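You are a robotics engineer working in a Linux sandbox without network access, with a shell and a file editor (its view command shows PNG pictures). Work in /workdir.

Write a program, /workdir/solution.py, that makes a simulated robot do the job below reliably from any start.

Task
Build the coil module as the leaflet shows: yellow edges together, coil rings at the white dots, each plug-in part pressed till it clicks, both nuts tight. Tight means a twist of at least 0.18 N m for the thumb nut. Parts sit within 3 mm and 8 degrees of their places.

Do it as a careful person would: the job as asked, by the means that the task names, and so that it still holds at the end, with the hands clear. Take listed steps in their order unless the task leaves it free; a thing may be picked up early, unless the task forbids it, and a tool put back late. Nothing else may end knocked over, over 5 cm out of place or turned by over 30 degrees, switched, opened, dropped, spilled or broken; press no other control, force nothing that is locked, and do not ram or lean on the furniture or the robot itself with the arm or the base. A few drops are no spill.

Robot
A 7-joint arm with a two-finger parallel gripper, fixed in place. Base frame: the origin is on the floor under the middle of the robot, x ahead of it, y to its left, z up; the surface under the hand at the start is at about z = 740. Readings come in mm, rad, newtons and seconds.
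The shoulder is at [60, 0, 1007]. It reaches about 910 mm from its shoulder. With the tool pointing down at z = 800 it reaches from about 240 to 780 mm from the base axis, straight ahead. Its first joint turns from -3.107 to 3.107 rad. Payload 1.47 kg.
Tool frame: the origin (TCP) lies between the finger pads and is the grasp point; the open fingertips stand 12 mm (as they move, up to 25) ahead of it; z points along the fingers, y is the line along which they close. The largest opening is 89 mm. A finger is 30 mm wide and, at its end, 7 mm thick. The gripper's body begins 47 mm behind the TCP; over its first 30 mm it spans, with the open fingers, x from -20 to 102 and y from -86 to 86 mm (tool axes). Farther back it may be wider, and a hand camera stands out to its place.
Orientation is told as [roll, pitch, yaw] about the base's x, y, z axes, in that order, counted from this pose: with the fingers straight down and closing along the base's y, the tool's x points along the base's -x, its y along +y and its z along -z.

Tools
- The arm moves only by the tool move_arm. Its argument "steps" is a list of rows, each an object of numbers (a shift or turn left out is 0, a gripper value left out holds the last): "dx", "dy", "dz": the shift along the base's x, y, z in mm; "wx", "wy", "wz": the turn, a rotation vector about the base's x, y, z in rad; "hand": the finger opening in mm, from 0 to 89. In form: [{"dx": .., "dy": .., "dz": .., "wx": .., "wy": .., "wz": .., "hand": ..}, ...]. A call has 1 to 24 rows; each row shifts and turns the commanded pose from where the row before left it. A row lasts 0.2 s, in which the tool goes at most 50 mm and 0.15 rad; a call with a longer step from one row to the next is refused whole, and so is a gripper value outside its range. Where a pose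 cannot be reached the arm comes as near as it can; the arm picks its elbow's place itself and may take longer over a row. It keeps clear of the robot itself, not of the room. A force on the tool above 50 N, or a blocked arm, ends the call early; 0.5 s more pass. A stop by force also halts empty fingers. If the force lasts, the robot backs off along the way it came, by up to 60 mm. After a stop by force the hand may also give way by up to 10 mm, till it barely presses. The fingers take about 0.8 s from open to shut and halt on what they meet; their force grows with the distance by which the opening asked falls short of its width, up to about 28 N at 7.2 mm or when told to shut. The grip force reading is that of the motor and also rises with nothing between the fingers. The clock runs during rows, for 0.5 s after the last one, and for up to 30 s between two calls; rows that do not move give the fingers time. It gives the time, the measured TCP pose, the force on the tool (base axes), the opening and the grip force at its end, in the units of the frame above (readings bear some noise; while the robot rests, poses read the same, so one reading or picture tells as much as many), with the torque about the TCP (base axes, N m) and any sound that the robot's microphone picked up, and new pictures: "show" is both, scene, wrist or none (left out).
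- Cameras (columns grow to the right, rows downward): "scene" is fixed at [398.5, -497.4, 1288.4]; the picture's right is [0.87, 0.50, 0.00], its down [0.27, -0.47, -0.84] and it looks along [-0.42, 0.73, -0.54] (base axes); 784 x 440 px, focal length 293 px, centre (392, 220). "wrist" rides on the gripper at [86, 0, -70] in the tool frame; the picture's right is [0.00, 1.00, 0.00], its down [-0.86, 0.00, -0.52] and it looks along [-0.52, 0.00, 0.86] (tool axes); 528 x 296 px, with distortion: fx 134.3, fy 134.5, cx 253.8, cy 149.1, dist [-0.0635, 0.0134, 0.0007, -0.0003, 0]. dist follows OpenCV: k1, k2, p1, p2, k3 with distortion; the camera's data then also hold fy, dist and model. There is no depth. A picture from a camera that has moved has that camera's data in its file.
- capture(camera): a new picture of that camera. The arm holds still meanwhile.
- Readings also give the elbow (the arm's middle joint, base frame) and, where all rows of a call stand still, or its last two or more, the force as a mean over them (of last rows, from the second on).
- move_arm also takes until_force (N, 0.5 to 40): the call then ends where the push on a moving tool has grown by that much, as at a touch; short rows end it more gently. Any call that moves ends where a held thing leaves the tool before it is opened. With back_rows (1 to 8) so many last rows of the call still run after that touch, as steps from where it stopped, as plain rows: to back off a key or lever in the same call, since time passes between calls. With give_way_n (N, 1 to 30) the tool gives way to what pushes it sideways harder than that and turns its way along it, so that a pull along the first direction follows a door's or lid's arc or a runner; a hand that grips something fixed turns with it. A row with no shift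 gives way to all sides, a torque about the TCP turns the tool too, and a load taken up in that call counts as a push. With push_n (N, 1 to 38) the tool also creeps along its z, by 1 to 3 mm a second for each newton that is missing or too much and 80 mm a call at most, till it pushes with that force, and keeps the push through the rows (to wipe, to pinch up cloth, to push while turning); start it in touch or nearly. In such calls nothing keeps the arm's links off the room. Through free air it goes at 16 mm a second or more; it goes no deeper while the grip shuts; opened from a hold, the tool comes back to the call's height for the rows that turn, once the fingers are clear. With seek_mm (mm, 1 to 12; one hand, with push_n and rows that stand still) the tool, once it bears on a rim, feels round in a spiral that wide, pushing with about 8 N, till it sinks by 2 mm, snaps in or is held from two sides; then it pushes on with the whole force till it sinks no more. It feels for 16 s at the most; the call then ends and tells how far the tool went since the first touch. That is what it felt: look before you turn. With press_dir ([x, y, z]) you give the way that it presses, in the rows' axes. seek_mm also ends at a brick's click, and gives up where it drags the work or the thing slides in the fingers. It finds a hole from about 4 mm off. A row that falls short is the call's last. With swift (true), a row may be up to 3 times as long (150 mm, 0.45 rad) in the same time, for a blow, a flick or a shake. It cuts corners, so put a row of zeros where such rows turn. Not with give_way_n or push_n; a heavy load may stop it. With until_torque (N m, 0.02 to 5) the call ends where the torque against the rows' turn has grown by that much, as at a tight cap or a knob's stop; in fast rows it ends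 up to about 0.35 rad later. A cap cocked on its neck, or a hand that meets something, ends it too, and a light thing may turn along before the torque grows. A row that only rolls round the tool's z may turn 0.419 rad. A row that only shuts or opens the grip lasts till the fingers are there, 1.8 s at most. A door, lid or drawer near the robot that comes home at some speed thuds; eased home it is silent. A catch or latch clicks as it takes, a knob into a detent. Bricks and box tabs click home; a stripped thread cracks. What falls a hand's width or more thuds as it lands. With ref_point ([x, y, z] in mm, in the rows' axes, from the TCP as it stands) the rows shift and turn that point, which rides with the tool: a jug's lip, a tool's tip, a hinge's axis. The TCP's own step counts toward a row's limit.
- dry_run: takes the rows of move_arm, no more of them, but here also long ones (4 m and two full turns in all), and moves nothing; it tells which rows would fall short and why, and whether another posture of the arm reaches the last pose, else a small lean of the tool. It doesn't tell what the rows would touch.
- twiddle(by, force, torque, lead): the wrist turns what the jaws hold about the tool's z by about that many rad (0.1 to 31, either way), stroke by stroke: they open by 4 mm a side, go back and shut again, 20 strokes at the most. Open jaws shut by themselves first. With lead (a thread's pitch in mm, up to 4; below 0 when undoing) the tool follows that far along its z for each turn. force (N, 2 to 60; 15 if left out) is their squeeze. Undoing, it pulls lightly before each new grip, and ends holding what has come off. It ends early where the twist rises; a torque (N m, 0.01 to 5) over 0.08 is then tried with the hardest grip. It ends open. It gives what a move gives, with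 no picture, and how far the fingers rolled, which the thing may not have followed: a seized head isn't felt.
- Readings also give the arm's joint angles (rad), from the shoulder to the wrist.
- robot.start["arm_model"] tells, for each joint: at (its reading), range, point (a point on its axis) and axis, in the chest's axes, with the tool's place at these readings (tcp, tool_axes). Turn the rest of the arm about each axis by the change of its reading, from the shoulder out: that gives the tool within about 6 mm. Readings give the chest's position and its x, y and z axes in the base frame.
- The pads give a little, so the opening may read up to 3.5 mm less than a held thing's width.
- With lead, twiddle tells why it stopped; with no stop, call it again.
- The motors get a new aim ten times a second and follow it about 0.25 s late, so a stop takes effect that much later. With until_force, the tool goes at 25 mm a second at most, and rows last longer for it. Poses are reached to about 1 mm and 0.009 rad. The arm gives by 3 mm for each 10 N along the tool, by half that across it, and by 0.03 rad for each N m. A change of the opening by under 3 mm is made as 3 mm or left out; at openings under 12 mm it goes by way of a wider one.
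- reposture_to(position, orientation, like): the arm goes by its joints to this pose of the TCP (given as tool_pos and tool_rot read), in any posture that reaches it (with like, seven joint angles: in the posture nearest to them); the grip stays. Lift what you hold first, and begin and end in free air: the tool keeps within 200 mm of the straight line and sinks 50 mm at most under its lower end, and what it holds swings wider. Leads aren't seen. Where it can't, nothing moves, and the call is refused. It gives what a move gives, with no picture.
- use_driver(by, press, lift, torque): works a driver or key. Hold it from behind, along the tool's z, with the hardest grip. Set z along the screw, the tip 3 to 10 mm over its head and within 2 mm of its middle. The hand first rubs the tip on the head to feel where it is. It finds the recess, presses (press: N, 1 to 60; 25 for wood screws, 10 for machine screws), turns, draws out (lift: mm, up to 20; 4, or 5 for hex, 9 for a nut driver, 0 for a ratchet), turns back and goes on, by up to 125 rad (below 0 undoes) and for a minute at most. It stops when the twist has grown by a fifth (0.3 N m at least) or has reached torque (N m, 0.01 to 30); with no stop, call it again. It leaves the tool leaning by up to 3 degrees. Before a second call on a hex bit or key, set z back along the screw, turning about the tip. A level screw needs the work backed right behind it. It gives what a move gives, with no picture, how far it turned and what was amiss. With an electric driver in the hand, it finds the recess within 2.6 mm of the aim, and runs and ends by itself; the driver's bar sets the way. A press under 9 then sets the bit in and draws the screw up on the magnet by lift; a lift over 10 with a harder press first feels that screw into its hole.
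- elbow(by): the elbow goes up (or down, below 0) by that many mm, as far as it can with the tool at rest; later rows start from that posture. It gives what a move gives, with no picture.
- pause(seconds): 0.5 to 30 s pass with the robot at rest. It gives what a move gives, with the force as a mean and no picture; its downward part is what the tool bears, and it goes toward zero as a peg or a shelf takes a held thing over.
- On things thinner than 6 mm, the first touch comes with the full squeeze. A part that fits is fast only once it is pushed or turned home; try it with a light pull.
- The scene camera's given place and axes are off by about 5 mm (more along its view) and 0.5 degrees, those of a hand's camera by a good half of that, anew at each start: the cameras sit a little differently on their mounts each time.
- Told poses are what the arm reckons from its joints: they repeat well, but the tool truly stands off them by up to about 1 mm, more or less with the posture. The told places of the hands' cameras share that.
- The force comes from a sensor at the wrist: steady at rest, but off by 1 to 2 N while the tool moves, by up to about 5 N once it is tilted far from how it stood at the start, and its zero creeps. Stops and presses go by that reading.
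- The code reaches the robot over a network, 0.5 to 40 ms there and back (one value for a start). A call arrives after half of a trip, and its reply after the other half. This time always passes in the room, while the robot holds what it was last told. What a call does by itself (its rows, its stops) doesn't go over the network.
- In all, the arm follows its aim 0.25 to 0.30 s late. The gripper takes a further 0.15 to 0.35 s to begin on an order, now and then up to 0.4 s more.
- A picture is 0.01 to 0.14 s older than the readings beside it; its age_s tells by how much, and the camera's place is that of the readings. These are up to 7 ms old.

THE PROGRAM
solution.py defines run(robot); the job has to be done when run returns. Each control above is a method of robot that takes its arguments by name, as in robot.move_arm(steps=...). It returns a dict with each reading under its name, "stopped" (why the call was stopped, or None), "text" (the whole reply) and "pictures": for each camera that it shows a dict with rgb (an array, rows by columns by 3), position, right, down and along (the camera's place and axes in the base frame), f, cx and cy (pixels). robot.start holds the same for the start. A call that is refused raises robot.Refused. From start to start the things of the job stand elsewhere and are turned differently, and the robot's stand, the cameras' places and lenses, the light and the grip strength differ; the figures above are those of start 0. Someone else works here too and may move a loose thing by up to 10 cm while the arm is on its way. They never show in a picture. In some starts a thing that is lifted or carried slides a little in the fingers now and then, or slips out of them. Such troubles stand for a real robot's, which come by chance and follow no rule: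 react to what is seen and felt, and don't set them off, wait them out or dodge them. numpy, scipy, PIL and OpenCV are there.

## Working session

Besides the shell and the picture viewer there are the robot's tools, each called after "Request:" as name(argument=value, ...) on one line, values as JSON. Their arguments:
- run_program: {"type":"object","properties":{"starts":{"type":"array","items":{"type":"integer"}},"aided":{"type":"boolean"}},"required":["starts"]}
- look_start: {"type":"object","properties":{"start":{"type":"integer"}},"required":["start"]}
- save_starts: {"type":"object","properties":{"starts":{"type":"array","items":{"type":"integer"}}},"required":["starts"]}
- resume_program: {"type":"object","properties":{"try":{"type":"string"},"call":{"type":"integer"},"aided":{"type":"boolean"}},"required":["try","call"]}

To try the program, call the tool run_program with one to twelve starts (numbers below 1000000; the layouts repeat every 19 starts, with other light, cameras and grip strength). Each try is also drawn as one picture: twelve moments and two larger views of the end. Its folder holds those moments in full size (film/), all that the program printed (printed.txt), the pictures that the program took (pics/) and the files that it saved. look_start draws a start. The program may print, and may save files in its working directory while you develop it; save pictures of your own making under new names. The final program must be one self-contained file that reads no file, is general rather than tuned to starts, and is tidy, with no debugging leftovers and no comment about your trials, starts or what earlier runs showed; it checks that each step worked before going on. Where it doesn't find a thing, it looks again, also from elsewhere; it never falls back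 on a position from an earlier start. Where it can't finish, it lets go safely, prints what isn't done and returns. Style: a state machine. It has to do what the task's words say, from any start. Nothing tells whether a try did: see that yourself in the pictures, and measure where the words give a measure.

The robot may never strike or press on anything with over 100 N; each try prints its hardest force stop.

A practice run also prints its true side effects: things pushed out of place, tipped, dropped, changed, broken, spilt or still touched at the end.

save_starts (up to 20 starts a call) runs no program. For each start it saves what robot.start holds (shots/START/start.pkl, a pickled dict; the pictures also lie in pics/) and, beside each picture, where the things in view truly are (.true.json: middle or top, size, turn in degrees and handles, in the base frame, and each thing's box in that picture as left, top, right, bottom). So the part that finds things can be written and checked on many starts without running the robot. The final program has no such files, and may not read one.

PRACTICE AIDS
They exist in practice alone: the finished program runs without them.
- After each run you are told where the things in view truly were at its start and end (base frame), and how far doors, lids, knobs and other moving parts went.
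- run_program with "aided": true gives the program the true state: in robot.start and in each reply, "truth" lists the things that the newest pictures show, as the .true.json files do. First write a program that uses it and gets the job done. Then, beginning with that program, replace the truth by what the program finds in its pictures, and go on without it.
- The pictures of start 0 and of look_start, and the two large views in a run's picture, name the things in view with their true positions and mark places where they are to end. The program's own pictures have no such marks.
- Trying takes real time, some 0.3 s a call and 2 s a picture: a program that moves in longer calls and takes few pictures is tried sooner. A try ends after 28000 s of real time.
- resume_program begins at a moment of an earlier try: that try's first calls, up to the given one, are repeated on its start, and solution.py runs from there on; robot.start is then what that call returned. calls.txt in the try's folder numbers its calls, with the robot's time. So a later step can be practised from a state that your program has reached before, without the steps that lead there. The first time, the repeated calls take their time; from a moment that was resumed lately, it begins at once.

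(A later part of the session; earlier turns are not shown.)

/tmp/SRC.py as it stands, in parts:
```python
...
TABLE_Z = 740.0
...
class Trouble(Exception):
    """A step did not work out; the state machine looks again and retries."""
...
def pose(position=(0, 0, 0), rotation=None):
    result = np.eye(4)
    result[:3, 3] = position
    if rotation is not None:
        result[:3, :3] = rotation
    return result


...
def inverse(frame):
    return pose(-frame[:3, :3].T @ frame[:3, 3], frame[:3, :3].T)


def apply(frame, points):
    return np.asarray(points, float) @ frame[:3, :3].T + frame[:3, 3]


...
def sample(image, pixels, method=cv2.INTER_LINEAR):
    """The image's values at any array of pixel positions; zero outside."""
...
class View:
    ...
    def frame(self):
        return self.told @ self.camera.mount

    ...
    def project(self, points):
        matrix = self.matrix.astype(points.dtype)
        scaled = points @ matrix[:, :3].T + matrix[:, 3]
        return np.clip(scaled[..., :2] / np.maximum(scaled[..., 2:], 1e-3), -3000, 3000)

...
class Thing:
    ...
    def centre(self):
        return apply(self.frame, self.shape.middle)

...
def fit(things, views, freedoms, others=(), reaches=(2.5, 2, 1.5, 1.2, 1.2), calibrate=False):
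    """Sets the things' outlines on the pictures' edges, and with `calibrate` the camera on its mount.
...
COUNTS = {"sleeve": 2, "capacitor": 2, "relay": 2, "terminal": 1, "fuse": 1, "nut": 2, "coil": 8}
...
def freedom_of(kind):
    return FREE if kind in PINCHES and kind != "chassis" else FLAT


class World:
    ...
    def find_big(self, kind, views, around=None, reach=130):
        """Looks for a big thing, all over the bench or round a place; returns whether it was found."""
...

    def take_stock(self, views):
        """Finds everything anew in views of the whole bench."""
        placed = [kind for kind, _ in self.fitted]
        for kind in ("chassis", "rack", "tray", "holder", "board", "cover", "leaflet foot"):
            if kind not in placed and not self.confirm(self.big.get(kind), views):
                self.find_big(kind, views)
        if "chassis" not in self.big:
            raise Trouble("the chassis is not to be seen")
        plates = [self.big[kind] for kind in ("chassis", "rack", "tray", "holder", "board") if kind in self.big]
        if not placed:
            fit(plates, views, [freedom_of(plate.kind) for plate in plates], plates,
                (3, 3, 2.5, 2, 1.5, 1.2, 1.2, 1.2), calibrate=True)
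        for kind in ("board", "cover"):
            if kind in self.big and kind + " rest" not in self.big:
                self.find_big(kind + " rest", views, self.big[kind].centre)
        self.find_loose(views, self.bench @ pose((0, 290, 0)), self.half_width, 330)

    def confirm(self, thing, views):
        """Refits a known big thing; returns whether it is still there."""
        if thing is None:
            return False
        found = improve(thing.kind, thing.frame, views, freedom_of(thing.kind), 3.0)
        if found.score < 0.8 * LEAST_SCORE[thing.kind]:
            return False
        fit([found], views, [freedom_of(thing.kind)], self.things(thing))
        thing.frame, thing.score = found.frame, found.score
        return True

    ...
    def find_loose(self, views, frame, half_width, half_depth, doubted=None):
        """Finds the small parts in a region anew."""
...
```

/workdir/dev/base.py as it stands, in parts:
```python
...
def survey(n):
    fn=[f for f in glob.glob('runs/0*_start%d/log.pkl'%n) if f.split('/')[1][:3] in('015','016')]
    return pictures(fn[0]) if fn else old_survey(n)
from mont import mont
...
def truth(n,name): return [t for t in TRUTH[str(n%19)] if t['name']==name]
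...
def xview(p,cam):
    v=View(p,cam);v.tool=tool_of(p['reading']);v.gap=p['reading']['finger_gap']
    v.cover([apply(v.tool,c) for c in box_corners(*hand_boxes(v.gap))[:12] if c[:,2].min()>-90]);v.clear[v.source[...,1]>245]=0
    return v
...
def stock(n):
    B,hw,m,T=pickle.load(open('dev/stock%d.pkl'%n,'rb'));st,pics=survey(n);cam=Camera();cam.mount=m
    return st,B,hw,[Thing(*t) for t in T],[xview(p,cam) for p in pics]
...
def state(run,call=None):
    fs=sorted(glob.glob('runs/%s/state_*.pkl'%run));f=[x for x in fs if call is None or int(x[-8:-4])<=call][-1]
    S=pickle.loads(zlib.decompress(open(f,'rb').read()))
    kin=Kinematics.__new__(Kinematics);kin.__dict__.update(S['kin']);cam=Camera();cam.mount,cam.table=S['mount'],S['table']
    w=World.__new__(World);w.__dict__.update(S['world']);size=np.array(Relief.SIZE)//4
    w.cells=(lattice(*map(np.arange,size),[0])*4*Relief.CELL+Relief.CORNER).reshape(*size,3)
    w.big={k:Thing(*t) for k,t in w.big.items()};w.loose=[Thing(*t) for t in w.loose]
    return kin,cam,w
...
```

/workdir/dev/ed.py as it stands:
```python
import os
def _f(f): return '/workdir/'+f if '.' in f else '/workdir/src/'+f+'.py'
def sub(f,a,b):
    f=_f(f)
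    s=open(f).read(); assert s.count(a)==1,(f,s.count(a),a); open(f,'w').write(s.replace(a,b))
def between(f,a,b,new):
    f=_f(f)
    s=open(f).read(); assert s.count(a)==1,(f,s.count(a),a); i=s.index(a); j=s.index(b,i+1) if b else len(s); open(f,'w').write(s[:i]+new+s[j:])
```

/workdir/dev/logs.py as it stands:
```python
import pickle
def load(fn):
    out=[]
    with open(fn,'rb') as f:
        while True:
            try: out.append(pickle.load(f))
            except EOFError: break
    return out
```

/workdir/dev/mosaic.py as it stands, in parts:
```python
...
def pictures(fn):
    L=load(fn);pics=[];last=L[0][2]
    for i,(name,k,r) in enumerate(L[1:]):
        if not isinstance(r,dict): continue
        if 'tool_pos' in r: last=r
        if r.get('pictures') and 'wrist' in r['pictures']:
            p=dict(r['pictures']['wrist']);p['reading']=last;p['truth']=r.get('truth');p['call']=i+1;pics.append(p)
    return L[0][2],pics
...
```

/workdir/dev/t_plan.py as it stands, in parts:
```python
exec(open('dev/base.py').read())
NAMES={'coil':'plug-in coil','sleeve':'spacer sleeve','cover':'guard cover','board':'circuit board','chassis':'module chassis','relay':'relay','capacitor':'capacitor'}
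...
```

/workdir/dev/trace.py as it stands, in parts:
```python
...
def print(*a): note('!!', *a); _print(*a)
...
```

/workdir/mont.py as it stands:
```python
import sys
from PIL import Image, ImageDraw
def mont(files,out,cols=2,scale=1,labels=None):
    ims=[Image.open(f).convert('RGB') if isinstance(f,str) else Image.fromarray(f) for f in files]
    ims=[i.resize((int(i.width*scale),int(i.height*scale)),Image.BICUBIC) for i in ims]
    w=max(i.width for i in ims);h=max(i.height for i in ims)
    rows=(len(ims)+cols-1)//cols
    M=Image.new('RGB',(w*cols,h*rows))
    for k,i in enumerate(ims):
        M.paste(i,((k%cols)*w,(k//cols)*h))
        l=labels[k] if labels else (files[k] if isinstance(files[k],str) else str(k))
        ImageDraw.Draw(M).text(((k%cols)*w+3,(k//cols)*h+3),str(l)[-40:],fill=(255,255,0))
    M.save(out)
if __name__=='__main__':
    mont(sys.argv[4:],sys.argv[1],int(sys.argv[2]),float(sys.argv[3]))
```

View /workdir/v/a.png

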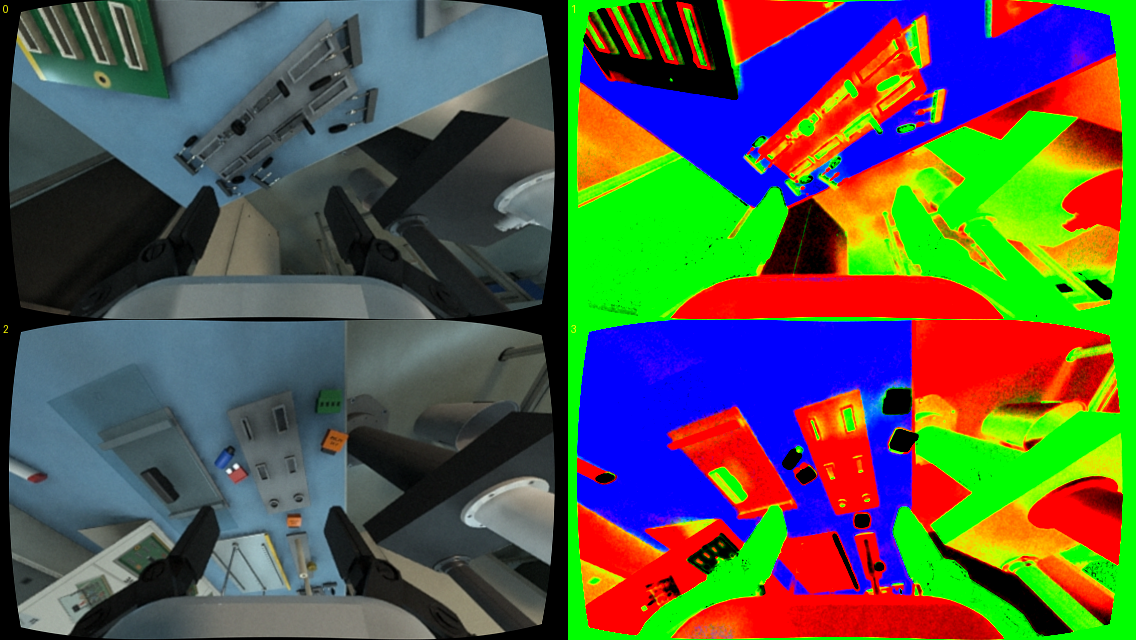

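```bash
cd /workdir/dev; cat > e.py <<'E'
from ed import *
between('k_world','    def take_stock','    def confirm','''    def take_stock(self, views):
        """Finds everything anew in views of the whole bench; the first time also how the camera sits."""
        placed = [kind for kind, _ in self.fitted]
        for kinds in (("chassis", "board"), ("tray", "holder", "rack"), ("cover", "leaflet foot")):
            for kind in kinds:
                if kind not in placed and not self.confirm(self.big.get(kind), views):
                    self.find_big(kind, views)
            if "chassis" not in self.big:
                raise Trouble("the chassis is not to be seen")
            plates = list(filter(None, map(self.big.get, ("chassis", "board", "tray", "holder", "rack"))))
            if not placed and "cover" not in kinds:
                fit(plates, views, [freedom_of(plate.kind) for plate in plates], plates,
                    (3, 2.5, 2, 1.5, 1.2, 1.2), calibrate=True)
        for kind in ("board", "cover"):
            if kind in self.big and kind + " rest" not in self.big:
                self.find_big(kind + " rest", views, self.big[kind].centre)
        self.find_loose(views, self.bench @ pose((0, 290, 0)), self.half_width, 330)

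''')
sub('dev/base.py',"in('015','016')]\n    return pictures(fn[0]) if fn","in('015','016','021','022')]\n    if fn and fn[0].split('/')[1][:3]>'020':\n        st,P=pictures(fn[0]);return st,P[:20 if P[19]['call']<48 else 19]\n    return pictures(fn[0]) if fn")
E
python e.py; cd ..; export OMP_NUM_THREADS=1; cat > dev/t_coil.py <<'E'
from base import *
import re
def inspects(run):
    """(call, views) of every coil inspection"""
    L=open('runs/%s/trace.txt'%run).read().split('\n');out=[]
    for i,l in enumerate(L):
        m=re.match(r'\[(\d+) .*\] inspect',l)
        if m:
            j=next(k for k in range(i+1,len(L)) if L[k].startswith(('[','HALT','END')))
            n=re.match(r'\[(\d+)',L[j]);d=[x for x in L[i:j] if re.match(r'    \w+ \d\.\d\d at',x)]
            if n and d: out.append((int(m[1]),int(n[1]),d[0].split()[0],np.array(d[0].split('[')[1].split(']')[0].split(),float)))
    return out
def cases(runs,kind='coil'):
    for run in runs:
        P=pictures('runs/%s/log.pkl'%run)[1]
        for a,b,k,p in inspects(run):
            if k!=kind: continue
            kin,cam,w=state(run,a)
            V=[]
            for q in P:
                if a<q['call']<=b: v=xview(q,cam);v.truth=q['truth'];V.append(v)
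            T={tuple(t['centre']):t for v in V for t in v.truth if t['name']=='plug-in coil'}
            yield run,a,w,V,p,list(T.values())
if __name__=='__main__':
    for run,a,w,V,p,T in cases(sys.argv[1:]):
        old=min(w.loose,key=lambda t:np.linalg.norm(t.centre-p));t0=time.time()
        w.find_loose(V,pose((*p[:2],TABLE_Z),w.bench[:3,:3]),135,135,doubted=old)
        mine=[t for t in w.loose if t.kind=='coil' and np.linalg.norm((t.centre-p)[:2])<110];s=''
        for t in T:
            if np.linalg.norm((t['centre']-p)[:2])<90 and t['centre'][2]<790:
                m=min(mine,key=lambda m:np.linalg.norm(m.centre-t['centre']),default=None)
                if m is None or np.linalg.norm(m.centre-t['centre'])>4.5: s+=' MISS%s/%d'%(np.array(t['centre']).astype(int),t['tilt'])
                else: s+=' %.0f'%(100*m.score)
        for m in mine:
            if min(np.linalg.norm(m.centre-t['centre']) for t in T)>4.5: s+=' FALSE%s/%.0f:%.0f'%(m.centre.astype(int),np.degrees(np.arccos(m.frame[2,2])),100*m.score)
        print(run[4:],a,'%.0fs'%(time.time()-t0),s,flush=True)
E
(python dev/t_coil.py 021_start6 021_start9 > /tmp/c1.txt 2>&1 &); python dev/t_coil.py 021_start8 021_start10; sleep 45; cat /tmp/c1.txt
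```

```text
start8 75 3s  46 41 FALSE[176 585 799]/113:34
start8 104 3s  48 46
start8 131 2s  45 FALSE[114 500 769]/97:38
start8 148 2s  49 FALSE[216 485 759]/82:44
start8 154 2s  45 56 FALSE[114 500 769]/96:36
start8 160 2s  49
start8 169 2s  48 54 FALSE[114 500 769]/96:36
start8 175 3s  47
start8 188 3s  48
start8 203 2s  49
start8 217 2s  49
start10 83 3s  48 56 50 48
start10 108 2s  49 50
start10 135 2s  47 42
start10 161 4s  MISS[ 79 567 783]/0 49 FALSE[ 61 557 773]/75:40 FALSE[ 96 486 758]/115:39
start10 188 2s  58 MISS[ 79 567 783]/0 FALSE[ 93 486 756]/130:40 FALSE[ 69 557 782]/18:38
start10 205 3s  55 35
start10 211 3s  56 52 44
start10 218 3s  56 MISS[ 79 567 783]/0 FALSE[ 94 488 760]/134:42
start10 227 3s  57 55 43
start10 235 3s  55
start10 288 3s  56 MISS[ 79 567 783]/0 FALSE[ 95 486 757]/132:44 FALSE[ 67 557 782]/17:36
start10 297 4s  56 52 46
start10 305 3s  55 MISS[ 79 567 783]/0 FALSE[ 95 487 758]/132:43
start10 324 4s  55 MISS[ 79 567 783]/0 FALSE[ 93 488 761]/136:39
start10 330 3s  57 49 46
start10 338 4s  57 MISS[ 79 567 783]/0 FALSE[ 94 486 756]/133:44
start10 347 4s  57 51 41
start10 355 4s  54 MISS[ 79 567 783]/0 FALSE[ 94 487 757]/135:44 FALSE[103 455 769]/91:36
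start10 369 4s  56 MISS[ 79 566 783]/0 FALSE[ 70 555 784]/19:38
start6 232 4s  MISS[ 73 541 783]/0 37 MISS[102 579 783]/0
start6 260 3s  42 50 46 52
start6 314 2s  39 40
start6 340 2s  59 54 FALSE[ -1 663 767]/107:34
start6 360 1s  59 55 FALSE[  9 661 754]/81:39
start6 381 1s  60 57 FALSE[  8 659 758]/83:35
start6 405 1s  61 57 FALSE[  5 660 758]/111:34
start6 426 2s  60 56 FALSE[  6 660 757]/106:36
start9 85 2s  49 46 53 51
start9 118 3s  47 52 FALSE[105 565 761]/137:33
start9 147 2s  50 46
start9 168 3s  50 48
start9 196 3s  51 54
start9 249 2s  57
start9 258 1s  53 48
start9 311 2s  55
start9 335 2s  61
start9 389 2s  47
start9 404 2s  48
start9 418 2s  47
start9 437 2s  58
start9 477 5s  51
start9 484 3s  44
start9 527 2s  56
start9 534 3s  57
start9 540 2s 
start9 546 3s  59
start9 555 3s  55
start9 614 3s  57
start9 621 2s  56
start9 627 2s  FALSE[ 12 646 773]/77:29
start9 634 3s  55
```

```bash
cd /workdir; export OMP_NUM_THREADS=1; python - <<'E'
import json
T=json.load(open('dev/truth.json'))
import numpy as np
for n in range(19):
    s=''
    for t in T[str(n)]:
        d=np.hypot(t['centre'][0]-60,t['centre'][1])
        if d>690 or 'chassis' in t['name']: s+=' %s:%.0f%s'%(t['name'].split()[-1][:5],d,'/%d'%t['tilt'] if t.get('tilt') else '')
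    print(n,s)
E
(python dev/t_plan.py 6 8 9 10 1 7 12 > /tmp/p1.txt 2>&1 &); python dev/t_plan.py 0 2 3 4 5 11 13 16 18 2>&1 | cut -c1-330; cat /tmp/p1.txt | cut -c1-330
```

```text
0  chass:579 board:758/6 cover:725
1  chass:579 board:740 relay:722/90
2  chass:590 board:789/6 cover:777/7
3  chass:582 board:735 cover:767/6
4  chass:588 cover:701
5  chass:527 board:739
6  chass:575 board:805
7  chass:703 board:820/5 cover:762 coil:745/84
8  chass:618 board:819/10 cover:752
9  chass:623 board:791 cover:730 coil:737/98 coil:780/95
10  chass:586 board:762 cover:786/1
11  chass:536
12  chass:560 board:787 cover:711/7 coil:702/84 capac:694/90
13  chass:656 board:757 cover:784/15 coil:692/84
14  chass:568 board:725/6 cover:806/7 capac:696/90 relay:693/90
15  chass:547 board:804/6 coil:749/95
16  chass:660 board:828 capac:761/90
17  chass:598 board:780
18  chass:553 board:748
Still running in the background as job /tmp/bash_jobs.1000/fa55e07703f4 (pid 6226).
```

```bash
tail -n +20 /tmp/bash_jobs.1000/fa55e07703f4/stdout | sed 's/np.float64//g'
```

```text
0 72s leaflet 40 chassis 59 board 64 tray 65 holder 61 rack 56 cover 47 cover r 47 | slee 63,58 capa 62,61 rela 65,60 term 61 fuse 63,54 nut 73,72 coil 54,51,51,49,48,48,46,43
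   err  missing {'fuse': -1} nut tilt [0, 0]
2 58s leaflet 45 chassis 69 board 60 tray 60 holder 60 rack 58 cover 38 cover r 47 | slee 64,59 capa 60,56 rela 64,59 term 57 fuse 64 nut 75,72 coil 51,50,48,48,47,47,47,45,34
   err  cove 10 missing {'coil': -1} nut tilt [0, 0]
3 39s leaflet 45 chassis 63 board 64 tray 55 holder 59 rack 53 cover 43 cover r 50 | slee 62,57 capa 60,55 rela 69,54 term 61 fuse 60,38 nut 74,68 coil 49,49,48,43,43,43,41,37,30
   err  missing {'fuse': -1, 'coil': -1} nut tilt [0, 0]
4 48s leaflet 43 chassis 66 board 61 tray 62 holder 61 rack 53 cover 48 cover r 41 | slee 61,60 capa 61,58 rela 66,60 term 63 fuse 56 nut 70,67 coil 49,48,46,45,45,43,43,42
   err  missing {} nut tilt [0, 0]
5 80s leaflet 51 chassis 60 board 54 tray 56 holder 60 rack 58 cover 48 cover r 43 | slee 68,64 capa 58,56 rela 71,68 term 60 fuse 61,44 nut 77,73 coil 54,53,52,51,49,49,49,48
   err  missing {'fuse': -1} nut tilt [0, 0]
11 90s leaflet 51 chassis 60 board 57 tray 62 holder 56 rack 62 cover 58 cover r 45 | slee 69,66 capa 63,50 rela 64,63 term 64,44 fuse 64,39 nut 75,62 coil 54,53,51,51,50,49,49,46
   err  missing {'terminal': -1, 'fuse': -1} nut tilt [0, 2]
13 68s leaflet 57 chassis 68 board 63 tray 63 holder 61 rack 56 cover 45 cover r 52 | slee 60,56 capa 60,59 rela 68,60 term 63 fuse 61 nut 74,74 coil 53,47,46,46,46,44,40,39
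   err  missing {} nut tilt [0, 0]
16 67s leaflet 43 chassis 65 board 64 tray 61 holder 57 rack 50 cover 48 cover r 42 | slee 61,55 capa 58,57 rela 67,62 term 60 fuse 57,53 nut 57,48 coil 50,48,44,40,39,39,38,35
   err  missing {'fuse': -1} nut tilt [44, 169]
18 58s leaflet 51 chassis 60 board 60 tray 52 holder 53 rack 50 cover 48 cover r 37 | slee 52,52 capa 59,39 rela 56,54 term 55 fuse 53 nut 67,66 coil 46,44,43,43,42,41,41
   err  coil 101 rela 4 capa 8 missing {'coil': 1} nut tilt [0, 0]
6 74s leaflet 44 chassis 60 board 57 tray 54 holder 48 rack 47 cover 48 cover r 46 | slee 60,56 capa 62,53 rela 64,60 term 62 fuse 59 nut 73,68 coil 50,49,49,49,49,46,44,44,29
   err  missing {'coil': -1} nut tilt [0, 3]
8 61s leaflet 42 chassis 64 board 60 tray 61 holder 55 rack 56 cover 47 cover r 44 | slee 64,61 capa 62,54 rela 68,54 term 62,39 fuse 63,56 nut 73,68 coil 50,48,48,45,44,44,42,42
   err  missing {'terminal': -1, 'fuse': -1} nut tilt [0, 3]
9 38s leaflet 43 chassis 65 board 63 tray 62 holder 60 rack 54 cover 50 cover r 46 | slee 61,58 capa 65,55 rela 70,68 term 65 fuse 63 nut 73,72 coil 52,52,51,51,47,43,43,38,36
   err  missing {'coil': -1} nut tilt [0, 0]
10 51s leaflet 50 chassis 69 board 62 tray 60 holder 64 rack 58 cover 44 cover r 47 | slee 67,66 capa 64,59 rela 64,62 term 55 fuse 60,43 nut 76,74 coil 53,52,50,49,48,47,43,36,32
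   err  missing {'fuse': -1, 'coil': -1} nut tilt [0, 0]
1 84s leaflet 48 chassis 59 board 55 tray 58 holder 59 rack 57 cover 48 cover r 42 | slee 60,54 capa 61,55 rela 55,51 term 57 fuse 39 nut 69,46 coil 52,50,50,49,46,44,40,38
   err  missing {} nut tilt [0, 24]
7 85s leaflet 57 chassis 67 board 60 tray 57 holder 57 rack 56 cover 48 cover r 41 | slee 58,57 capa 60,55 rela 67,46 term 62 fuse 63 nut 72 coil 54,53,50,50,48,48,45,45
   err  missing {'nut': 1} nut tilt [0]
12 74s leaflet 40 chassis 65 board 64 tray 59 holder 55 rack 57 cover 47 cover r 46 | slee 60,60 capa 66,59 rela 69,57 term 57 fuse 61,47 nut 74,62 coil 54,52,52,51,43,42,42,42,36
   err  missing {'fuse': -1, 'coil': -1} nut tilt [0, 2]
```

```bash
cd /workdir; export OMP_NUM_THREADS=1; cat > dev/t_top.py <<'E'
from base import *
def topview(B,V,T,res=0.85,z=8):
    xs=np.arange(-600,600,res);ys=np.arange(470,-10,-res)
    P=apply(B,np.stack(np.broadcast_arrays(xs[None],ys[:,None],z),-1)).astype(np.float32)
    best=np.zeros(P.shape[:2]);out=np.zeros(P.shape,np.uint8)
    for v in V:
        uv=v.project(P);m=sample(v.clear,uv)>.99;d=np.linalg.norm(P-v.eye,axis=-1);q=m/d
        im=np.clip(sample(v.image,uv,cv2.INTER_CUBIC)*(140/v.table[1]),0,255);k=q>best;out[k]=im[k];best[k]=q[k]
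    for t in T:
        if t.kind in COUNTS:
            c=apply(inverse(B),t.centre);cv2.putText(out,'%s%.0f'%(t.kind[:2],100*t.score),(int((c[0]+600)/res),int((470-c[1])/res)-8),0,.38,(255,255,0),1)
    s=apply(inverse(B),[60,0,740.])
    for r in (700,): cv2.circle(out,(int((s[0]+600)/res),int((470-s[1])/res)),int(r/res),(255,0,0),1)
    return out
if __name__=='__main__':
    ims=[]
    for n in map(int,sys.argv[1:]):
        st,B,hw,T,V=stock(n);ims.append(topview(B,V,T))
    mont(ims,'v/a.png',1)
E
python dev/t_top.py 1 7 16
```

```text
(no output)
```

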